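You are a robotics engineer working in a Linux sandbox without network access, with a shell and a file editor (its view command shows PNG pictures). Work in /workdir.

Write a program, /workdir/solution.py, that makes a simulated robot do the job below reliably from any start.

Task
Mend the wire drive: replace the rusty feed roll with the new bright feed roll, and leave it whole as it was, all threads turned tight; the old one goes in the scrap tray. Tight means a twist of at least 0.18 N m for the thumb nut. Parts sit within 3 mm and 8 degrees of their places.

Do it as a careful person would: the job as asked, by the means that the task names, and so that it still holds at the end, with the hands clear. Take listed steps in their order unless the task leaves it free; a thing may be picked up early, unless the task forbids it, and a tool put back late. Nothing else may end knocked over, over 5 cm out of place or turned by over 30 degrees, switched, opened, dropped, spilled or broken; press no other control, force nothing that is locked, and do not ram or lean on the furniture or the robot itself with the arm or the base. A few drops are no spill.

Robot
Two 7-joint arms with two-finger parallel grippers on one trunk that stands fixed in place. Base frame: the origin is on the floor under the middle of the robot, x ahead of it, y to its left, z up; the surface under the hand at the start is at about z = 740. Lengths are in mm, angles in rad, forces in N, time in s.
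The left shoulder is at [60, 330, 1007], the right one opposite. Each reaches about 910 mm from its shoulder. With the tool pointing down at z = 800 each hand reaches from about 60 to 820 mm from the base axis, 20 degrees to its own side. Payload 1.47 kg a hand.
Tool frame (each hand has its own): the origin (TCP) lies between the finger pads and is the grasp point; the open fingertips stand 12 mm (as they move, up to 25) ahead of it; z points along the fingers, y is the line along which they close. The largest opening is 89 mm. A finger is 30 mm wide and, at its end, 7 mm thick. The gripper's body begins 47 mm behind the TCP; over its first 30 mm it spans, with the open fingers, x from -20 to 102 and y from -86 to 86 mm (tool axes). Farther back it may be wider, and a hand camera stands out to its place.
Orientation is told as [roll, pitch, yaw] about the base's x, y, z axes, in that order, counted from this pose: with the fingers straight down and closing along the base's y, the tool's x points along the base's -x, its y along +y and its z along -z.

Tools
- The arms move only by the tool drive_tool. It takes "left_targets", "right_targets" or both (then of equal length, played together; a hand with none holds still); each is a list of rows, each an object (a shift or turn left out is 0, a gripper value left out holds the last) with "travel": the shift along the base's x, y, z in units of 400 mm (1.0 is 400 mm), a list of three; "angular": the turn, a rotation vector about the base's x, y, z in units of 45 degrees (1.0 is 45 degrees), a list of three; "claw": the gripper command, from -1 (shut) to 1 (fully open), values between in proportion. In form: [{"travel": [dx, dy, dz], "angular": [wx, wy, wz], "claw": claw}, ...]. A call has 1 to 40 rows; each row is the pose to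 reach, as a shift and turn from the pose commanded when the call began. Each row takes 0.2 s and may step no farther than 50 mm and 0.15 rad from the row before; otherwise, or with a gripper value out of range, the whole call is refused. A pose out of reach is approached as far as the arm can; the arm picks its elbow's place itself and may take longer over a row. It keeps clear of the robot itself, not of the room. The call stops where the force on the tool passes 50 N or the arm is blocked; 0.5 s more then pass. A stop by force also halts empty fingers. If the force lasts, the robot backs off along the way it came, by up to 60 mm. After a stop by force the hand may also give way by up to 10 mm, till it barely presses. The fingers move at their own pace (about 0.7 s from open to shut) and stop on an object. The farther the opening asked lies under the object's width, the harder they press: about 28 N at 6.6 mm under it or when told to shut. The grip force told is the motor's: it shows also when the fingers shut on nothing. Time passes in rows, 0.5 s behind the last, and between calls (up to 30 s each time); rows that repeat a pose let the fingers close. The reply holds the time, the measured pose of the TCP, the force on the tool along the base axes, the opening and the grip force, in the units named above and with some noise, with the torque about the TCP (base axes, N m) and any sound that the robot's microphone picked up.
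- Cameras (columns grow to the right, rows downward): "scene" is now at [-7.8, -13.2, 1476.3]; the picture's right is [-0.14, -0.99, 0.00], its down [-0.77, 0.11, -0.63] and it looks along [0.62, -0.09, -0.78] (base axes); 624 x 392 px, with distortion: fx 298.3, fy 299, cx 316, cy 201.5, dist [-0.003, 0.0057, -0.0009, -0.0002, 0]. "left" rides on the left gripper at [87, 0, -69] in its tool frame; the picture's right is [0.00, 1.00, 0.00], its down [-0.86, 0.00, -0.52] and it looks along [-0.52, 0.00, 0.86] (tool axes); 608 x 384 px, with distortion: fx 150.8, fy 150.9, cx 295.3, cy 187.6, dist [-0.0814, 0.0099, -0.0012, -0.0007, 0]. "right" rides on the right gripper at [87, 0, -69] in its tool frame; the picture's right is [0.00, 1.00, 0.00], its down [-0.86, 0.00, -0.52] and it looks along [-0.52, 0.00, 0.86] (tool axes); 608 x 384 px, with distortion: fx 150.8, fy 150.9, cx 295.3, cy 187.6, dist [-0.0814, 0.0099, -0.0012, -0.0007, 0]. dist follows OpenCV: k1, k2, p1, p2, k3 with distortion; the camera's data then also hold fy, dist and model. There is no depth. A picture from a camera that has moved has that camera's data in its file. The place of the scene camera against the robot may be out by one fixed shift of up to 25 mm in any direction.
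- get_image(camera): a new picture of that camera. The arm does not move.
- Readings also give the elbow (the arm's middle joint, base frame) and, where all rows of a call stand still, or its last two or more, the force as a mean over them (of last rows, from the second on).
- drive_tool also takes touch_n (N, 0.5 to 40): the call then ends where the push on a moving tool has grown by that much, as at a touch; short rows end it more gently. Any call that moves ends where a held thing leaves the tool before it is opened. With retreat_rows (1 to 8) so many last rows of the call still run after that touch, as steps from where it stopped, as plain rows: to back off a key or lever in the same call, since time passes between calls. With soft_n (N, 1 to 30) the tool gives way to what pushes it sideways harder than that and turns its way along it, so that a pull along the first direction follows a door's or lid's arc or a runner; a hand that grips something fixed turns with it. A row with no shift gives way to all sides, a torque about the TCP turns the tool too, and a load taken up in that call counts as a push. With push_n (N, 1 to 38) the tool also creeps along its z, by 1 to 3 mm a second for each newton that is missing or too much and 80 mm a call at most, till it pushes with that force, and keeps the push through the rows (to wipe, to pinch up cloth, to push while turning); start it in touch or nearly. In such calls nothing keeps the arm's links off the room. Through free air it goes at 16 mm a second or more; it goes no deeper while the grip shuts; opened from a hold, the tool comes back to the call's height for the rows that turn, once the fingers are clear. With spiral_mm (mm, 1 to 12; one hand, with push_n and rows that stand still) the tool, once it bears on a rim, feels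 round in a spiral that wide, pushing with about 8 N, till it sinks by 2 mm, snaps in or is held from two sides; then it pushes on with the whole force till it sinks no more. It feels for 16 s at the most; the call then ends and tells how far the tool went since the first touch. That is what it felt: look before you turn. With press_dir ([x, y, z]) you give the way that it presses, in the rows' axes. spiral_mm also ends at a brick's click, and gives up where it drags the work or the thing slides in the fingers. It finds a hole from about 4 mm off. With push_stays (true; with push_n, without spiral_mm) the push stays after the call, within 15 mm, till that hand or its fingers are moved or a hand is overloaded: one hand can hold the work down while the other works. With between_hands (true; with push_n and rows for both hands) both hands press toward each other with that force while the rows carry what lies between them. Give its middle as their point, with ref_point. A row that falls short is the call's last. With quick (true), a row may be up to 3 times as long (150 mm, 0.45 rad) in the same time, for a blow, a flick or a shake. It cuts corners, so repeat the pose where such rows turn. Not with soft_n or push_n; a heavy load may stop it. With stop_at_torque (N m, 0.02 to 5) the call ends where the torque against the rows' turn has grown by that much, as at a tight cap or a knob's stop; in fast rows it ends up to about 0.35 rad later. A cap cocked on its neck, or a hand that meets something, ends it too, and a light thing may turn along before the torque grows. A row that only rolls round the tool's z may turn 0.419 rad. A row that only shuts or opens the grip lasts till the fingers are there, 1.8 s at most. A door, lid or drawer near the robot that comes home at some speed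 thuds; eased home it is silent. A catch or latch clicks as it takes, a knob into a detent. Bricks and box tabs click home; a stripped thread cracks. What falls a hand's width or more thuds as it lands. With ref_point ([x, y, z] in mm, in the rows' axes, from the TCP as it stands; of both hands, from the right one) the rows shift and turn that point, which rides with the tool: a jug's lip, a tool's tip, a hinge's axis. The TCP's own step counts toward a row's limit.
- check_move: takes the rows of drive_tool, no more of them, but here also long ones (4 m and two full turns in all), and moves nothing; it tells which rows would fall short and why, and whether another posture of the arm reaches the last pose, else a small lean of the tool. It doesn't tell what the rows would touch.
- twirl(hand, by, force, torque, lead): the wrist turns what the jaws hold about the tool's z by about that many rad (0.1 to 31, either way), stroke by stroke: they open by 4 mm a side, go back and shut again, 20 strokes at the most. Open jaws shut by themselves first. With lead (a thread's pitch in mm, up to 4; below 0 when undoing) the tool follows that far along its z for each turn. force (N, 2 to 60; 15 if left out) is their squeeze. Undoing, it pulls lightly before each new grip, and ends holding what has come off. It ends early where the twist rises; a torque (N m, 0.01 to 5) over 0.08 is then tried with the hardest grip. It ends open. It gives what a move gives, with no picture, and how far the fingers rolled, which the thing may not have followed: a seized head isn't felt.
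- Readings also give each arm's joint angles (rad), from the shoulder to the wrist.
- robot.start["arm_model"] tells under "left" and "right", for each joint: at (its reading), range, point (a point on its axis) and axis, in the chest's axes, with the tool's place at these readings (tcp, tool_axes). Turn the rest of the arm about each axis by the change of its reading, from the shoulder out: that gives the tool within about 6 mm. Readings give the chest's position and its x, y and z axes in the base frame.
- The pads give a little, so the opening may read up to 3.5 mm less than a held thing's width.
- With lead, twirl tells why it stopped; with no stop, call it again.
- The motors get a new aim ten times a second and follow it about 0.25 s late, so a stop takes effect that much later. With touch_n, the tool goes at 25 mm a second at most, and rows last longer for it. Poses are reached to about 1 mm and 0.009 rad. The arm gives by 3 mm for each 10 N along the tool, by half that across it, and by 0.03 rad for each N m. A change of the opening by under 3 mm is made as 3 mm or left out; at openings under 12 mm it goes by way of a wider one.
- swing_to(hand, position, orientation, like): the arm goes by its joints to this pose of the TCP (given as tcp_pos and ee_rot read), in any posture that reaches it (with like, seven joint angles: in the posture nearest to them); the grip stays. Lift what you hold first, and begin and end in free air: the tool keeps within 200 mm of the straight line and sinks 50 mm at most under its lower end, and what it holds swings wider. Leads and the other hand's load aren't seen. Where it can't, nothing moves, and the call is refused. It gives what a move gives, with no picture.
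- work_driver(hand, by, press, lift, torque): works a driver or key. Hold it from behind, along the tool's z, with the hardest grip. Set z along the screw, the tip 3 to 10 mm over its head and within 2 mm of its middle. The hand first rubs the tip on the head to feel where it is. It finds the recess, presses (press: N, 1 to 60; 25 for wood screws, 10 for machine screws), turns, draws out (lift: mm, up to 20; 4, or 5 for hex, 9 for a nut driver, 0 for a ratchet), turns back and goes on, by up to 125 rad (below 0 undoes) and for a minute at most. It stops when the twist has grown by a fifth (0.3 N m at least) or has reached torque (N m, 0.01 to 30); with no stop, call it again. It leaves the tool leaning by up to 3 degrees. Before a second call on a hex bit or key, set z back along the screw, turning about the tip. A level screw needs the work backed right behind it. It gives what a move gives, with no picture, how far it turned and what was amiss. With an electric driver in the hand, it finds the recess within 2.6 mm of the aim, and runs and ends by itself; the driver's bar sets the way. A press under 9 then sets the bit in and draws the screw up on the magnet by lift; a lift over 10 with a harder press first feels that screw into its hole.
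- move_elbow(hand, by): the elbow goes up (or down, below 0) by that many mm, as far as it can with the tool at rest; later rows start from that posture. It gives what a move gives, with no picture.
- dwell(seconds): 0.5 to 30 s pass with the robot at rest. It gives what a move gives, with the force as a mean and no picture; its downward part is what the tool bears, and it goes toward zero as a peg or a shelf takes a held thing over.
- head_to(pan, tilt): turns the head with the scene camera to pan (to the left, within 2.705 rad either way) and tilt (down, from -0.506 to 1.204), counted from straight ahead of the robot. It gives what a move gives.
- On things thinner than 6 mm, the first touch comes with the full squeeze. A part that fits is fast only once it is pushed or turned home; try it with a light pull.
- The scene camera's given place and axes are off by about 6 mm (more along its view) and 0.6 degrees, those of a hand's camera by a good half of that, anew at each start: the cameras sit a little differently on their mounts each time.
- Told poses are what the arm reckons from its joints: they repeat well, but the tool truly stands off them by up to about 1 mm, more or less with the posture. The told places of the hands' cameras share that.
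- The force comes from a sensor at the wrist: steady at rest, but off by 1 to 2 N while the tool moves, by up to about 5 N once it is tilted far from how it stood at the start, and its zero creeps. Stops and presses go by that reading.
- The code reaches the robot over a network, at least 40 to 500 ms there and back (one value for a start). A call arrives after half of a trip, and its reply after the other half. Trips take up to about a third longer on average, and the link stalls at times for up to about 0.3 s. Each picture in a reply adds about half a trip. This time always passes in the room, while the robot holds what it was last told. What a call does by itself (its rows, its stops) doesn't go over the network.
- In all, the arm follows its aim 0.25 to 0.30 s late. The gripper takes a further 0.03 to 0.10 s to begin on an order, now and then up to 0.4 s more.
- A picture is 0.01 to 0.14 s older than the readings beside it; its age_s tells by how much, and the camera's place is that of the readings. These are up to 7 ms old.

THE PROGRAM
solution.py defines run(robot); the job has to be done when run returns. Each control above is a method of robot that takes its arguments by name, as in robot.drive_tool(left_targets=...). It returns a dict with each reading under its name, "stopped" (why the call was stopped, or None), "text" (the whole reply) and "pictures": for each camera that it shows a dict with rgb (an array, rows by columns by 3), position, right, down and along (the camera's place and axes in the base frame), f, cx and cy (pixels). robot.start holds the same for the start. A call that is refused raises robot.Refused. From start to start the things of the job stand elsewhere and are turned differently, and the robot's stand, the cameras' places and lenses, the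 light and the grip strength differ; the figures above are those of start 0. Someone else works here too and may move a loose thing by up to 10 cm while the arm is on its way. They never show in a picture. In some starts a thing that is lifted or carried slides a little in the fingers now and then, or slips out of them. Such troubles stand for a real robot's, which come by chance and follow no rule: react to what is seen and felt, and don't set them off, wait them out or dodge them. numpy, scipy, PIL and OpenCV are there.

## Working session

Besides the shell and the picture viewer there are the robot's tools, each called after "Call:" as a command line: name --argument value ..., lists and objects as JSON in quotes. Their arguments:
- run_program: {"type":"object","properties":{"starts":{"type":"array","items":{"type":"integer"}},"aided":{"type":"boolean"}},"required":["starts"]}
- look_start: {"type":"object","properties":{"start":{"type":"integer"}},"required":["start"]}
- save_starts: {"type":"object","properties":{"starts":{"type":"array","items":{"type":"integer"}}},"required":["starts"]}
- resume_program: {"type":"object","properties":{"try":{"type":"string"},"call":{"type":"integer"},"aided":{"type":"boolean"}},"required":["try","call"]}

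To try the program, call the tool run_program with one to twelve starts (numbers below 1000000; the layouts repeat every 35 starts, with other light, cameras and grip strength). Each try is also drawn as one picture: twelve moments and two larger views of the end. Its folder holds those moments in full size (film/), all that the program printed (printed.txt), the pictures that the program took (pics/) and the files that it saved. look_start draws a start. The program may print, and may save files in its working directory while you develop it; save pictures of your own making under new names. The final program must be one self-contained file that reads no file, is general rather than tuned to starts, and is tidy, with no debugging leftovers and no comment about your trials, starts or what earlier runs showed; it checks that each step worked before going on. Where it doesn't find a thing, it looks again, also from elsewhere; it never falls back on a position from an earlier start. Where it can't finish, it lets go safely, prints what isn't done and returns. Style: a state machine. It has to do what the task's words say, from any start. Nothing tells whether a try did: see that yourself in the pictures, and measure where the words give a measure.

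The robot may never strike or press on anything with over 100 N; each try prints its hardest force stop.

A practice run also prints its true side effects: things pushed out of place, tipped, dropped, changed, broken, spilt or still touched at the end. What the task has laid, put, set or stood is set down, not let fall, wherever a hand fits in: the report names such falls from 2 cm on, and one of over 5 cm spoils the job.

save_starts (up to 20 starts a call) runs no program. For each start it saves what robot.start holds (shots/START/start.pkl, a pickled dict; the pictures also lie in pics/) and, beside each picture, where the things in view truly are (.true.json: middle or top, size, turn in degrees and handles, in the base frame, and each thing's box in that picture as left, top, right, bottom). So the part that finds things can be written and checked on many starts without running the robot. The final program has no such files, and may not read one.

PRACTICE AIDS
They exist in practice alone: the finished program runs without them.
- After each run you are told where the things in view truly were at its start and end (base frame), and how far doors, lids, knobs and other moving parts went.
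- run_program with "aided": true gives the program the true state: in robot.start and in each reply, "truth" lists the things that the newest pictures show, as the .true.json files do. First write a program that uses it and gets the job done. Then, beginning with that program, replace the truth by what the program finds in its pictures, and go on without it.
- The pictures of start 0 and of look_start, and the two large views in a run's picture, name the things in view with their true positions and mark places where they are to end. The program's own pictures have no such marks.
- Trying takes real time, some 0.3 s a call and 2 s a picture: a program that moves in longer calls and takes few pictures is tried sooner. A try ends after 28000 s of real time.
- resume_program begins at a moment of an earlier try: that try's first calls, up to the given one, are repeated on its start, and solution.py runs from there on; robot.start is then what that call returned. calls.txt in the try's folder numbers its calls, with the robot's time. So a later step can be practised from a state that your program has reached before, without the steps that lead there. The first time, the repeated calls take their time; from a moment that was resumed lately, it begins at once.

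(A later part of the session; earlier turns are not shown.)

```bash
cd /workdir && ls && wc -l src/*.py src_v1/*.py && cat build.sh && cat src/a_vision.py
```

```text
__pycache__
build.sh
core.py
drop.py
dv.py
ed.py
fix0.npy
kin.py
lib.py
o.txt
pics
runs
shots
show.py
solution.py
spy.py
src
src_v1
start0
t1.py
t10.py
t11.py
t12.py
t13.py
t14.py
t15.py
t16.py
t17.py
t18.py
t19.py
t2.py
t20.py
t3.py
t4.py
t5.py
t6.py
t7.py
t8.py
t9.py
tr.sh
tv.py
v
vis0.py
   309 src/a_vision.py
   147 src/b_things.py
   294 src/c_hand.py
   527 src/d_job.py
   283 src_v1/a_vision.py
    86 src_v1/b_things.py
   294 src_v1/c_hand.py
   527 src_v1/d_job.py
  2467 total
#!/bin/bash
# build.sh dev|final
cd /workdir
cat src/a_vision.py src/b_things.py src/c_hand.py src/d_job.py > core.py
python3 -m py_compile core.py || exit 1
if [ "$1" = final ]; then cp core.py solution.py; else
cat > solution.py <<'F'
import sys; sys.path.insert(0,'/workdir')
import core, spy
def run(robot): spy.run(core,robot)
F
echo "# $(md5sum core.py)" >> solution.py
fi
"""Mend the wire drive: swap its rusty feed roll for the new one.

The guard, both thumb nuts, the bridge and one spacer come off and are laid on the table. The
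rusty roll goes into the scrap tray, the new one onto its axle, and the rest goes back in reverse.
Lengths are in mm, angles in rad, forces in N. A pose in the plane is [x, y, yaw].
"""
from collections import Counter
from dataclasses import dataclass, field, replace
from enum import Enum, auto

import cv2
import numpy as np
from scipy.optimize import least_squares
from scipy.spatial.transform import Rotation

TABLE = 740.0
QUARTER = np.pi / 2


# ------------------------------------------------------------------------------------- geometry

def turned(points, angle):
    """Points of the plane, turned about the origin."""
    c, s = np.cos(angle), np.sin(angle)
    return np.asarray(points, float) @ np.array([[c, s], [-s, c]])


def wrapped(angle, period=2 * np.pi):
    return (angle + period / 2) % period - period / 2


def gap(a, b):
    """Level distance between two points or poses."""
    return float(np.hypot(a[0] - b[0], a[1] - b[1]))


def grid(centre, half, step):
    """Points of the plane in a rectangle, as rows (x) by columns (y) by 2."""
    axes = [c + step * np.arange(-(h // step), h // step + 1) for c, h in zip(centre, half)]
    return np.stack(np.meshgrid(*axes, indexing='ij'), -1).astype(float)


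def lifted(points, z):
    return np.concatenate([points, np.broadcast_to(z, points.shape[:-1])[..., None]], -1)


@dataclass(frozen=True)
class Box:
    """An upright box with rounded corners."""
    size_x: float
    size_y: float
    foot: float
    top: float
    radius: float = 0.0
    x: float = 0.0
    y: float = 0.0
    yaw: float = 0.0

    def at(self, pose, z=0.0):
        x, y = turned([self.x, self.y], pose[2]) + pose[:2]
        return replace(self, x=x, y=y, yaw=self.yaw + pose[2], foot=self.foot + z, top=self.top + z)

    def distance(self, points):
        """Level distance of points from the box's side, below 0 inside."""
        core = np.array([self.size_x, self.size_y]) / 2 - self.radius
        d = abs(turned(points[..., :2] - [self.x, self.y], -self.yaw)) - core
        return np.linalg.norm(np.maximum(d, 0), axis=-1) + np.minimum(d.max(-1), 0) - self.radius

    def hides(self, eye, points):
        """Whether the box stands between the eye and each point."""
        start = np.append(turned(eye[:2] - [self.x, self.y], -self.yaw), eye[2])
        way = lifted(turned(points[..., :2] - eye[:2], -self.yaw), points[..., 2] - eye[2]) + 1e-9
        low = (np.array([-self.size_x / 2, -self.size_y / 2, self.foot]) - start) / way
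        high = (np.array([self.size_x / 2, self.size_y / 2, self.top]) - start) / way
        enter, leave = np.minimum(low, high).max(-1), np.maximum(low, high).min(-1)
        return (enter < leave) & (enter < 1) & (leave > 0)

    def outline(self, step=1.5):
        """Points round the box's side, and the outward normal at each."""
        core = np.array([self.size_x, self.size_y]) / 2 - self.radius
        count = max(1, int(self.radius * QUARTER / step))
        angles = (np.arange(4 * count) + 0.5) * QUARTER / count
        normals = [np.c_[np.cos(angles), np.sin(angles)]]
        points = [np.sign(normals[0]) * core]
        for normal in np.array([[1, 0], [0, 1], [-1, 0], [0, -1]]):
            along = normal[::-1] * core
            count = int(2 * abs(along).max() / step)
            shares = (np.arange(count) + 0.5) * 2 / max(count, 1) - 1
            points.append(normal * core + shares[:, None] * along)
            normals.append(np.tile(normal, (count, 1)))
        normals = np.vstack(normals)
        points = np.vstack(points) + self.radius * normals
        return turned(points, self.yaw) + [self.x, self.y], turned(normals, self.yaw)


def disc(diameter, foot, top):
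    return Box(diameter, diameter, foot, top, diameter / 2)


# --------------------------------------------------------------------------------------- seeing

# Mean and spread of each colour's redness, blueness and log brightness, with the table as white.
COLOURS = {
    'green': ((-0.115, -0.01, -1.05), (0.05, 0.06, 0.6)),
    'orange': ((0.24, -0.11, -0.45), (0.07, 0.06, 0.6)),
    'red': ((0.31, 0.0, -0.7), (0.13, 0.06, 0.9)),
    'pink': ((0.08, -0.01, -0.2), (0.035, 0.05, 0.6)),
    'rust': ((0.15, -0.055, -0.75), (0.05, 0.04, 0.6)),
    'blue': ((-0.09, 0.22, -0.6), (0.07, 0.10, 0.7)),
    'brass': ((0.05, -0.14, -0.3), (0.05, 0.07, 0.7)),
    'black': ((0.0, 0.02, -1.45), (0.06, 0.06, 0.5)),
    'steel': ((-0.01, 0.02, 0.0), (0.06, 0.07, 0.7)),
}
# Mixes of red, green and blue that are higher on a thing than round it, for finding its edge.
TINTS = {
    'green': (-1, 0, 0), 'orange': (1, -1, 0), 'red': (1, -1, 0), 'rust': (1, -1, 0), 'blue': (-1, 0, 1),
    'unblue': (1, 0, -1), 'brass': (0.5, 0.5, -1), 'black': (-0.33, -0.33, -0.33),
}


def finger_reach(width):
    """How far the fingertips stand ahead of the TCP at an opening."""
    return np.interp(width, [20, 37, 55, 70, 89], [25.2, 24.5, 22.2, 18.8, 12.1])


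class View:
    """A picture with its camera; for a hand's camera also the hand that hides part of it."""

    def __init__(self, picture, hand=None):
        self.eye = np.array(picture['position'], float) - (hand.camera_offset if hand else 0)
        self.axes = np.array([picture['right'], picture['down'], picture['along']], float)
        self.focal = np.array([picture['f'], picture.get('fy', picture['f'])])
        self.middle = np.array([picture['cx'], picture['cy']])
        self.dist = picture.get('dist', np.zeros(5))
        self.mount = hand.mount if hand else np.zeros(6)
        self.tool = (hand.position, hand.rotation, hand.width) if hand else None
        self.rgb = picture['rgb'].astype(np.float32)
        table = lifted(grid((520, 0), (240, 400), 12), TABLE)
        samples = self.sample(self.rgb, table)[self.sees(table)]
        if len(samples) < 20:
            samples = self.rgb.reshape(-1, 3)
        light = samples.sum(1)
        self.rgb /= np.median(samples[light >= np.percentile(light, 40)], 0).clip(1)

    def project(self, points):
        """Pixels of points; mount is the camera's shift and turn from its told place."""
        q = (points - self.eye) @ self.axes.T - self.mount[:3]
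        q = q @ Rotation.from_rotvec(self.mount[3:]).as_matrix()
        x, y = (np.clip(q[..., i] / np.maximum(q[..., 2], 1), -3, 3) for i in (0, 1))
        k1, k2, p1, p2, k3 = self.dist
        r = x * x + y * y
        gain = 1 + r * (k1 + r * (k2 + r * k3))
        bent = [x * gain + 2 * p1 * x * y + p2 * (r + 2 * x * x),
                y * gain + 2 * p2 * x * y + p1 * (r + 2 * y * y)]
        return np.stack(bent, -1) * self.focal + self.middle

    def sample(self, image, points):
        pixels = self.project(points).astype(np.float32)
        return cv2.remap(image, pixels[..., 0], pixels[..., 1], cv2.INTER_LINEAR)

    def sees(self, points, screens=()):
        """Whether each point is in the picture, hidden neither by the hand nor by a screen."""
        q, pixels = (points - self.eye) @ self.axes.T, self.project(points)
        seen = (q[..., 2] > 20) & (np.hypot(q[..., 0], q[..., 1]) < 2 * q[..., 2])
        seen &= ((pixels > 8) & (pixels < np.array(self.rgb.shape[1::-1]) - 8)).all(-1)
        for screen in screens:
            seen &= ~screen.hides(self.eye, points)
        if self.tool:
            position, rotation, width = self.tool
            eye, local = (self.eye - position) @ rotation, (points - position) @ rotation
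            local[..., 1] = abs(local[..., 1])
            tip = finger_reach(width)
            for part in (Box(34, 18, -60, tip + 3, y=width / 2 + 7),
                         Box(36, 60, -60, tip - 35, y=width / 2 + 30), Box(44, 100, -90, -44)):
                seen &= ~part.hides(eye, local)
        return seen

    def unshaded(self, places, z, screens):
        """Whether each place of a level grid at height z is in view."""
        seen, step = np.uint8(self.sees(lifted(places, z))), places[1, 0, 0] - places[0, 0, 0]
        for screen in screens:
            if screen.top > z:
                rim = screen.outline(8)[0] - self.eye[:2]
                shadow = np.vstack([self.eye[:2] + rim * (self.eye[2] - z) / max(self.eye[2] - height, 10)
                                    for height in (max(screen.foot, z), screen.top)])
                cells = np.int32(np.round((shadow - places[0, 0]) / step))
                cv2.fillConvexPoly(seen, cv2.convexHull(cells[:, ::-1].copy()), 0)
        return seen > 0

    def channel(self, name, points):
        """How much the picture at a grid of points has of a colour, or of 'shade'."""
        rgb = self.sample(self.rgb, points)
        total = rgb.sum(-1) + 0.1
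        red, blue = (rgb[..., 0] - rgb[..., 1]) / total, (rgb[..., 2] - rgb[..., 1]) / total
        light = np.log(total / 3.1)
        if name == 'shade':
            return -light
        mean, spread = np.float32(COLOURS[name])
        return np.exp(-0.5 * (((np.stack([red, blue, light], -1) - mean) / spread) ** 2).sum(-1))

    def edges(self, tint, points, outward, reach):
        """Where the tint falls most steeply near each outline point: pixel, normal, found."""
        pixels = self.project(points)
        along = self.project(points + lifted(turned(outward, QUARTER), 0)) - pixels
        normals = turned(along, QUARTER) / np.linalg.norm(along, axis=1, keepdims=True).clip(1e-6)
        outside = self.project(points + lifted(outward, 0)) - pixels
        normals *= np.sign((outside * normals).sum(1, keepdims=True))
        steps = np.arange(-reach - 1.5, reach + 1.51, 0.25)
        line = (pixels[:, None] + steps[:, None] * normals[:, None]).astype(np.float32)
        image = cv2.GaussianBlur(self.rgb @ np.float32(TINTS[tint]), (0, 0), 0.6)
        profile = cv2.remap(image, line[..., 0], line[..., 1], cv2.INTER_CUBIC)
        fall = profile[:, :-6] - profile[:, 6:]
        best = fall[:, 1:-1].argmax(1) + 1
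        before, peak, after = (fall[np.arange(len(best)), best + i] for i in (-1, 0, 1))
        shift = np.clip(0.5 * (before - after) / np.minimum(before - 2 * peak + after, -1e-9), -1, 1)
        found = (peak >= before) & (peak >= after) & (peak > 0.04)
        return pixels + (steps[best + 3] + 0.25 * shift)[:, None] * normals, normals, found


@dataclass(frozen=True)
class Blob:
    """A level patch that has more of a channel than a band round it, which begins a margin away."""
    channel: str
    patch: Box
    margin: float = 0.0
    band: float = 0.0
    contrast: float = 0.7
    enclosed: bool = False      # whether the band has less on every side, not just on the whole
    least: float = 0.0          # what it scores even where it does not show

    def score(self, values, seen, window, yaw):
        away = self.patch.at([0, 0, yaw]).distance(window)

        def mean(mask, needed):
            kernel = np.float32(mask / mask.sum())
            share = cv2.filter2D(seen, -1, kernel)
            return cv2.filter2D(values, -1, kernel) / share.clip(needed), share >= needed
        inside, valid = mean(away <= 0, 0.6)
        if self.band:
            band = abs(away - self.margin - self.band / 2) <= self.band / 2
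            outside, enough = mean(band, 0.7 if self.enclosed else 0.3)
            inside, valid = inside - (cv2.dilate(inside, np.uint8(band)) if self.enclosed else outside), valid & enough
        return np.clip(valid * inside / self.contrast, self.least, 2)


def section(views, channel, places, z, screens):
    """What the views agree on of a channel in a level grid at height z, and where enough of them see it."""
    seen = np.array([view.unshaded(places, z, screens) for view in views])
    values = np.array([view.channel(channel, lifted(places, z)) for view in views])
    count = seen.sum(0)
    enough = count >= min(2, len(views))
    agreed = (np.where(seen, values, 9).min(0) + (values * seen).sum(0) / count.clip(1)) / 2
    return np.float32(agreed * enough), np.float32(enough)


def detect(views, blobs, centre, half, heights=(TABLE,), yaws=(0.0,), screens=(), step=2.0):
    """Where in a rectangle all blobs show, standing at one of the heights: (score, pose, z), best first."""
    extent = max(np.hypot(abs(b.patch.x) + b.patch.size_x / 2, abs(b.patch.y) + b.patch.size_y / 2)
                 + b.margin + b.band for b in blobs)
    places = grid(centre, np.add(half, extent), step)
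    window = grid((0, 0), (extent, extent), step)
    scores = np.ones((len(heights), len(yaws), *places.shape[:2]), np.float32)
    for level, z in zip(scores, heights):
        for blob in blobs:
            values, seen = section(views, blob.channel, places, z + blob.patch.top, screens)
            level *= np.array([blob.score(values, seen, window, yaw) for yaw in yaws]) ** (1 / len(blobs))
    best = scores.max((0, 1)) * (abs(places - centre[:2]) <= half).all(-1)
    peaks = (best > 0.3) & (best >= cv2.dilate(best, np.ones((15, 15))))
    found = []
    for i, j in zip(*np.nonzero(peaks)):
        level, turn = np.unravel_index(scores[..., i, j].argmax(), scores.shape[:2])
        found.append((best[i, j], np.append(places[i, j], yaws[turn]), heights[level]))
    return sorted(found, key=lambda entry: -entry[0])


def fit(views, model, guess, spread, reaches=(4, 2, 1.5), screens=()):
    """Fit outlines to the views' edges. model(values) lists (tint, box) for each view.

    Returns the values, and the share of the outlines in view that has an edge on it.
    """
    values = guess = np.array(guess, float)

    def silhouette(view, box, near=None):
        points, outward = box.outline()
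        if near is None:
            near = ((view.eye[:2] - points) * outward).sum(1) > 0
        return lifted(points, np.where(near, box.foot, box.top)), outward, near

    def misfits(trial):
        outlines = model(trial)
        return np.concatenate([
            ((views[i].project(silhouette(views[i], outlines[i][j][1], near)[0]) - pixels) * normals).sum(1)[used]
            for i, j, near, pixels, normals, used in matches])

    def cost(trial, scale):
        off = misfits(trial) / scale
        return np.append(0.3 * np.sign(off) * np.sqrt(np.log1p(off ** 2)), (trial - guess) / spread)

    for reach in reaches:
        matches, in_view = [], 0
        for i, (view, outlines) in enumerate(zip(views, model(values))):
            for j, (tint, box) in enumerate(outlines):
                points, outward, near = silhouette(view, box)
                pixels, normals, found = view.edges(tint, points, outward, reach)
                seen = view.sees(points, [screen for screen in screens if screen.foot > box.top])
                matches.append((i, j, near, pixels, normals, found & seen))
                in_view += seen.sum()
        values = least_squares(cost, values, x_scale=spread, args=(max(0.3, reach / 6),)).x
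    return values, (abs(misfits(values)) < 1).sum() / max(in_view, 1)
```

```bash
cd /workdir && cat src/b_things.py && cat src/c_hand.py
```

```text
# --------------------------------------------------------------------------------------- things

@dataclass(frozen=True)
class Rest:
    """A way in which a part can lie. Heights count from what it lies on."""
    blobs: tuple        # what it is found by
    yaws: int           # how many yaws, 15 degrees apart, look different
    grip: tuple         # the middle of where the pads take it
    width: float        # between the fingers
    turn: float = 0.0   # from x toward z, to bring it upright; the fingers then close along y, else along x
    alike: int = 1      # how many times in a full turn the rest repeats


@dataclass(frozen=True)
class Kind:
    """A sort of part. Heights count from its own foot."""
    body: Box           # the room that it takes
    rests: tuple        # the first is upright
    outlines: tuple     # (tint, box): what it is measured by
    opening: float      # of the fingers on the drive
    seat: float         # height of its foot above the table when it is in place
    entry: float        # how much higher it first meets its axle or pins

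    @property
    def upright(self):
        return self.rests[0]

    @property
    def round(self):
        return self.body.size_x == self.body.size_y

    @property
    def hang(self):
        """The height of the TCP while the part is held."""
        return self.upright.grip[2] + FINGER - BITE


FINGER = 25     # how far the shut fingertips stand ahead of the TCP
BITE = 5        # how far they reach past the middle of a grip


def patch(size_x, size_y, z, x=0.0, y=0.0):
    return Box(size_x, size_y, z, z, x=x, y=y)


def spot(diameter, z, x=0.0, y=0.0):
    return Box(diameter, diameter, z, z, diameter / 2, x, y)


def sockets(x, z, contrast, least):
    return tuple(Blob('shade', spot(14, z, x, y), 5, 8, contrast, least=least) for y in (84, -84))


HANDLE = Box(15.3, 30.8, 31.5, 49, 2)
GUARD = Kind(Box(64, 192, 0, 50), (
    Rest((Blob('orange', patch(14, 30, 42), 6, 10), *sockets(0, 14, 0.2, 0.4)), 12, (0, 0, 38.5), 16, alike=2),
    Rest((Blob('orange', patch(18, 30, 33, 11), 6, 10), *sockets(-8, 15, 0.2, 0)), 24, (21, 0, 35), 31, 0.82),
    Rest((Blob('pink', patch(14, 30, 10), 6, 10), *sockets(0, 40, 1.0, 0)), 12, (0, 84, 42), 16, 1.65, 2),
), (('orange', HANDLE),), 36, 100, 15)

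NUT_RIM = Box(26, 26, 4, 15, 13)
NUT = Kind(disc(27, 0, 15), (
    Rest((Blob('shade', spot(6, 15), 4.5, 2, 0.4, True), Blob('black', spot(25, 10))), 1, (0, 0, 9), 26.7, alike=24),
    Rest((Blob('black', patch(14, 24, 13), 3, 8),), 12, (0, 0, 13), 26.7, 1.05),
), (('black', NUT_RIM),), 39, 105, 11)
NUT_HEADLONG = Rest((), 1, (0, 0, 7), 26.7, 1.5, 24)

BRIDGE = Kind(Box(24, 90, 0, 9, 12), (
    Rest((Blob('blue', Box(22, 88, 6, 6, 11), 5, 8),), 12, (0, 0, 6.5), 24, alike=2),
), (('blue', Box(23.5, 89, 9, 9, 11.7)), ('unblue', spot(9, 9, y=33)), ('unblue', spot(9, 9, y=-33))), 40, 96, 20)

SPACER = Kind(disc(20, 0, 12), (
    Rest((Blob('shade', spot(8, 12), 2.5, 3, 0.5), Blob('brass', spot(20, 10), 4, 8, 0.5)), 1, (0, 0, 7), 20, alike=24),
    Rest((Blob('brass', patch(11, 18, 10), 3, 8),), 12, (0, 0, 10), 20, 1.05, 2),
), (('brass', spot(20, 12)), ('black', spot(11.3, 12))), 36, 84, 32)

ROLL_BORE = Blob('shade', spot(8, 14), 7, 3, 0.6, True)
RUSTY_ROLL = Kind(disc(37, 0, 14), (
    Rest((replace(ROLL_BORE, least=0.2), Blob('rust', spot(34, 10), 5, 8)), 1, (0, 0, 7), 37, alike=24),
    Rest((Blob('rust', patch(13, 33, 18), 3, 8),), 12, (0, 0, 18), 37, 1.05, 2),
), (('rust', spot(35.5, 14)), ('black', spot(10.5, 14))), 48, 70, 46)
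BRIGHT_ROLL = replace(
    RUSTY_ROLL, outlines=(('black', spot(10.5, 14)),),
    rests=(replace(RUSTY_ROLL.upright, blobs=(ROLL_BORE, Blob('steel', spot(34, 14)))),))

TRAY = Box(100, 120, 0, 30, 10)
TRAY_BLOBS = (Blob('red', Box(90, 110, 22, 22, 10), 15, 15),)
TRAY_FLOOR = 4
TRAY_BODY = (replace(TRAY, top=TRAY_FLOOR), *(Box(4, 120, 0, 30, x=x) for x in (48, -48)),
             *(Box(100, 4, 0, 30, y=y) for y in (58, -58)))

# The drive, from the table's top midway between its axles; x points to its back.
AXLES = (33.0, -33.0)
GUARD_X = -8.0
PLATE = Box(153.5, 249, 0, 4.7, 2, x=22.8)
DECK = Box(146, 212, 46, 61, x=25)
DRIVE_BLOBS = (Blob('green', patch(18, 236, 4, x=-42), 6, 14, 0.4),
               Blob('orange', patch(14, 30, 142, x=GUARD_X), 10, 10))
DRIVE_SIDE = (                          # one of its two mirrored halves
    Box(14, 14, 0, 10, 7, -44, 114), Box(14, 14, 0, 10, 7, 89, 114),        # bolts in the plate
    Box(48, 48, 60, 70, 24, y=33), Box(10, 10, 60, 116, 5, y=33),           # gear and axle
    Box(16, 16, 60, 100, 8, GUARD_X, 84), Box(7, 7, 60, 114, 3, GUARD_X, 84),   # post and pin for the guard
    Box(15, 15, 60, 83, x=18.5, y=73), Box(7, 42, 73, 81, x=18.5, y=80),    # wire guide
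    Box(28, 92, 60, 78, x=74, y=46), Box(32, 32, 60, 90, 16, 75, 41))       # pressure arm and its roller
DRIVE_BODY = (PLATE, Box(138, 200, 0, 60, 10, x=25), disc(30, 60, 70), Box(30, 40, 0, 60, x=95),
              *(replace(box, y=side * box.y) for box in DRIVE_SIDE for side in (1, -1)))
LEAFLET = tuple(Box(300, 620, 0, top, x=front + 150) for front, top in ((100, 30), (122, 70), (150, 130), (195, 270)))


class Place(Enum):
    DRIVE = auto()
    TABLE = auto()
    TRAY = auto()
    HAND = auto()
    LOST = auto()


@dataclass(eq=False)
class Part:
    name: str
    kind: Kind
    home: tuple                     # x, y on the drive
    place: Place = Place.DRIVE
    pose: np.ndarray = field(default_factory=lambda: np.zeros(3))   # where it last lay off the drive


def measure(views, kind, pose, z, spread_z=1e-3):
    """The exact pose and height of a part that lies flat, and how well its outlines fit."""
    def model(values):
        return [[(tint, box.at(values, values[3])) for tint, box in kind.outlines]] * len(views)
    values, quality = fit(views, model, np.append(pose, z), np.array([5, 5, 1e-3 if kind.round else 0.2, spread_z]))
    return values[:3], values[3], quality


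def calibrate(views, drive):
    """The mount of the views' camera and the drive's pose, from its base plate and guard handle."""
    def model(values):
        for view in views:
            view.mount = values[3:]
        handle = replace(HANDLE, x=GUARD_X).at(values, TABLE + GUARD.seat)
        return [[('green', PLATE.at(values, TABLE)), ('orange', handle)]] * len(views)
    spread = np.array([10, 10, 0.1, 2.5, 2.5, 3, 0.003, 0.003, 0.003])
    values, quality = fit(views, model, np.append(drive, np.zeros(6)), spread, (9, 6, 3, 2, 1.5),
                          [DECK.at(drive, TABLE)])
    return values[:3], values[3:], quality


# --------------------------------------------------------------------------------------- moving

class Trouble(Exception):
    """A step did not work as it should."""


class Dropped(Trouble):
    """The part has left the fingers."""


class Link:
    """The robot, and its latest readings."""

    def __init__(self, robot):
        self.robot, self.readings = robot, robot.start

    def call(self, control, **arguments):
        try:
            reply = getattr(self.robot, control)(**arguments)
        except self.robot.Refused as refusal:
            raise Trouble(f'{control} was refused: {refusal}') from refusal
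        if 'left_tcp_pos' in reply:
            self.readings = reply
        return reply

    def picture(self, camera):
        return self.call('get_image', camera=camera)['pictures'][camera]


def row(shift=(0, 0, 0), turn=0.0, opening=None):
    """A row of drive_tool. The turn is an angle about the vertical, or a rotation vector."""
    angular = turn if np.ndim(turn) else (0, 0, turn)
    entry = {'travel': [float(v) / 400 for v in shift], 'angular': [float(v) / (np.pi / 4) for v in angular]}
    if opening is not None:
        entry['claw'] = float(np.clip(opening / 44.4 - 1, -1, 1))
    return entry


def turning_rows(turn, rise=0.0):
    """Rows that only roll the tool, as it rises by so much."""
    shares = np.linspace(0, 1, int(abs(turn) / 0.41) + 2)[1:]
    return [row((0, 0, share * rise), share * turn) for share in shares]


def attitude(yaw, lean):
    """The tool's turn from straight down: a yaw, then a lean given as a level rotation vector."""
    return Rotation.from_rotvec([*lean, 0]) * Rotation.from_rotvec([0, 0, yaw])


def hand_boxes(opening):
    """The room that a hand takes, from its TCP, at a yaw of 0."""
    return (Box(32, opening + 28, -26, 300), Box(36, opening + 60, 8, 300), Box(44, opening + 90, 35, 300),
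            Box(90, 56, 45, 300, x=-62), disc(120, 75, 300))


def clearance(boxes, obstacles):
    """The least level distance between boxes and those obstacles that reach up to them."""
    least = np.inf
    for box in boxes:
        points = box.outline(8)[0]
        for obstacle in obstacles:
            if obstacle.top > box.foot - 3:
                middle = np.array([obstacle.x, obstacle.y])
                least = min(least, obstacle.distance(points).min(), box.distance(middle))
    return least


def passing_height(boxes, start, end, obstacles, margin=12):
    """The least height at which boxes pass over all obstacles on the way from one pose to another."""
    poses = np.linspace(start, end, 2 + int(gap(start, end) / 15 + abs(end[2] - start[2]) / 0.15))
    height = -np.inf
    for box in boxes:
        points = box.outline(8)[0]
        swept = np.vstack([turned(points, yaw) + (x, y) for x, y, yaw in poses])
        for obstacle in obstacles:
            if obstacle.distance(swept).min() < margin:
                height = max(height, obstacle.top - box.foot + margin)
    return height


class Hand:
    """One arm. aim, yaw and lean are the pose that its tool was last told."""

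    STIFFNESS = 1.6         # N for each mm that the aim lies under the tool
    WRIST_RANGE = 2.7       # the last joint is used this far either way
    POSTURE = [0.0, -0.7, 0.0, 2.3, 0.0, 1.5, -1.5]     # elbow up, all joints far from their ends

    def __init__(self, link, name):
        self.link, self.name = link, name
        self.side = 1 if name == 'left' else -1
        self.shoulder = np.array([60.0, 330.0 * self.side])
        self.mount, self.camera_offsets = np.zeros(6), []
        self.aim, self.yaw, self.lean = np.zeros(3), 0.0, np.zeros(2)
        self.arrivals = 0           # since the aim was last taken from a reading
        self.parked = False
        self.load = None            # the part in the fingers
        self.load_offset = 0.0      # of that part from the TCP, across the fingers

    def reading(self, key):
        return np.array(self.link.readings[f'{self.name}_{key}'], float)

    @property
    def position(self):
        return self.reading('tcp_pos')

    @property
    def pose(self):
        return np.append(self.aim, self.yaw)

    @property
    def rotation(self):
        return Rotation.from_euler('xyz', self.reading('ee_rot')).as_matrix() @ np.diag([-1.0, 1, -1])

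    @property
    def width(self):
        return float(self.reading('width'))

    @property
    def push(self):
        """The upward force on the tool."""
        return self.reading('wrist_force')[2]

    @property
    def camera_offset(self):
        """How far the camera's told place lies off, along the base axes."""
        return np.mean(self.camera_offsets, 0)

    def reach(self, z):
        """How far from the shoulder the tool can stand at a height."""
        return np.interp(z, [766, 874, 920, 940, 1080], [722, 708, 698, 692, 630])

    def spare_reach(self, point):
        return self.reach(TABLE + 100) - gap(point, self.shoulder)

    def within_reach(self, point, z):
        """The point at a height, drawn toward the shoulder as far as needed."""
        share = min(1, self.reach(z) / gap(point, self.shoulder))
        return np.append(self.shoulder + share * (point[:2] - self.shoulder), z)

    def can_turn_to(self, yaw, point):
        """Whether the wrist has that yaw in its range over a point."""
        bearing = np.arctan2(point[1] - self.shoulder[1], point[0] - self.shoulder[0])
        return abs(self.side * (yaw - bearing) - np.pi) < self.WRIST_RANGE + 0.2

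    def wrist_limits(self):
        """The least and the greatest yaw that the wrist allows where it is."""
        middle = self.yaw - self.side * self.reading('joint angles')[6]
        return middle - self.WRIST_RANGE, middle + self.WRIST_RANGE

    @property
    def twisted(self):
        """Whether the shoulder has wound itself toward the end of its range."""
        return abs(self.reading('joint angles')[0]) > 1.4

    def look(self):
        picture = self.link.picture(self.name)
        self.camera_offsets.append(picture['position'] - (self.position + self.rotation @ [87, 0, -69]))
        return View(picture, self)

    def take_reading(self, near_yaw):
        """Take the measured pose as the one last told."""
        turn = Rotation.from_euler('xyz', self.reading('ee_rot'))
        self.yaw = near_yaw + wrapped(2 * np.arctan2(*turn.as_quat()[2:]) - near_yaw)
        self.lean = (turn * attitude(-self.yaw, (0, 0))).as_rotvec()[:2]
        self.aim, self.arrivals = self.position, 1

    def park(self):
        """Swing up and aside, out of the scene camera's and the other arm's way."""
        if not self.parked:
            self.aim, self.yaw = np.array([330.0, 320.0 * self.side, 1080.0]), self.side * QUARTER
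            self.lean, self.arrivals = np.zeros(2), 10
            self.link.call('swing_to', hand=self.name, position=list(self.aim), orientation=[0, 0, self.yaw],
                           like=self.POSTURE)
            if np.linalg.norm(self.position - self.aim) > 10:
                self.take_reading(self.yaw)
                raise Trouble(f'the {self.name} arm did not get to its rest')
            self.parked = True

    def drive(self, rows, shift=(0, 0, 0), turn=0.0, lean=None, **options):
        """Play rows that end at that shift, turn and lean. Returns whether the call was stopped."""
        self.parked = False
        reply = self.link.call('drive_tool', **{f'{self.name}_targets': rows}, **options)
        stopped, shift = reply['stopped'], np.array(shift, float)
        short = 'out of reach' in reply['text']
        if stopped and 'touch_n' in options and 'on the row' in reply['text'] and not turn:
            self.aim = self.aim + shift * np.dot(self.position - self.aim, shift) / np.dot(shift, shift)
            self.arrivals = min(self.arrivals, 3)
        elif stopped or short:
            self.take_reading(self.yaw + turn / 2)
        else:
            self.aim, self.yaw = self.aim + shift, self.yaw + turn
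            self.lean = self.lean if lean is None else lean
        if self.load and self.width < self.load.kind.width - 5:
            raise Dropped(f'the {self.load.name} has left the fingers')
        if short or (stopped and not options):
            raise Trouble(f'the {self.name} arm was stopped: {stopped or "out of reach"}')
        return bool(stopped)

    def line(self, target, yaw=None, opening=None, lean=None, step=45.0, rest=0, **options):
        """Move in a straight line. Returns whether the move was stopped."""
        shift, turn = target - self.aim, 0.0 if yaw is None else yaw - self.yaw
        tip = np.zeros(2) if lean is None else lean - self.lean
        count = np.ceil(max(np.linalg.norm(shift) / step, np.hypot(turn, np.linalg.norm(tip)) / 0.14, 1))
        undo = attitude(self.yaw, self.lean).inv()
        rows = [row(t * shift, (attitude(self.yaw + t * turn, self.lean + t * tip) * undo).as_rotvec(), opening)
                for t in np.linspace(0, 1, int(min(count, 40 - rest)) + 1)[1:]]
        return self.drive(rows + rows[-1:] * rest, shift, turn, self.lean + tip, **options)

    def arrive(self, target):
        """Check that a move through free air has ended at its target, and make up for what is missing."""
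        for _ in range(3):
            miss = self.position - target
            if np.linalg.norm(miss) < 2.5:
                self.arrivals += 1
                self.aim = target + miss / self.arrivals * (self.arrivals < 6)
                return
            self.aim, self.arrivals = self.position, 1
            self.line(target, rest=1)
        raise Trouble(f'the {self.name} hand does not get to {target.round()}')

    def go(self, target, yaw=None, opening=None, lean=(0, 0)):
        """Move in a straight line through free air."""
        self.line(target, yaw, opening, np.array(lean, float), rest=1)
        self.arrive(target)

    def follow(self, poses, opening=None):
        """Move upright through free air from one [x, y, z, yaw] to the next, resting briefly at each.

        The fingers take the new opening once the first pose is reached.
        """
        if self.lean.any():
            self.go(poses[0][:3])
        track = [(self.pose, None)]
        for index, pose in enumerate(poses):
            last = track[-1][0]
            length, turn = np.linalg.norm((pose - last)[:3]), abs(pose - last)[3]
            count = int(np.ceil(max(length / (30 if self.load else 45), turn / (0.14 if length > 0.3 else 0.41)) - 0.01))
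            if count or pose is poses[-1]:
                track += [(between, opening if index else None) for between in [*np.linspace(last, pose, count + 1)[1:], pose]]
        for first in range(1, len(track), 40):
            steps = [(pose - self.pose, claw) for pose, claw in track[first:first + 40]]
            self.drive([row(step[:3], step[3], claw) for step, claw in steps], steps[-1][0][:3], steps[-1][0][3])
        self.arrive(poses[-1][:3])

    def roll_to(self, yaw):
        turn = yaw - self.yaw
        if abs(turn) > 1e-3:
            rows = turning_rows(turn)
            self.drive(rows + rows[-1:], turn=turn)

    def steady(self, point):
        """Take out what is left between the tool and a point that it was sent over."""
        for _ in range(2):
            miss = np.append(self.position[:2] - point[:2], 0)
            if np.linalg.norm(miss) > 0.8:
                self.line(self.aim - 0.7 * miss, rest=1)

    def feel_to(self, z, force):
        """Go slowly up or down to a height. Returns whether something met with that force stopped it."""
        return abs(z - self.aim[2]) > 0.5 and self.line(np.append(self.aim[:2], z), step=4, touch_n=force)

    def grip(self, opening):
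        self.drive([row(opening=opening)])

    def grasp(self, part):
        self.grip(0)
        if abs(self.width - part.kind.width) > 3:
            width = self.width
            self.grip(part.kind.opening)
            raise Trouble(f'the fingers shut to {width} mm on the {part.name}')
        self.load, part.place = part, Place.HAND

    def release(self, place):
        part, self.load = self.load, None
        part.place = place
        self.grip(part.kind.opening)

    def press(self, force, rows=None, turn=0.0, **options):
        """Push down with a force, standing still or through rows, then take the push off again.

        Returns the reply's text.
        """
        idle = self.push
        self.drive(rows or [row()] * 3, turn=turn, push_n=force, **options)
        report = self.link.readings['text']
        for _ in range(4):
            self.aim = self.position
            if self.push - idle < 1.5:
                break
            self.line(self.aim + [0, 0, (self.push - idle) / self.STIFFNESS], rest=2)
        self.aim, self.arrivals = self.position, 1
        return report
```

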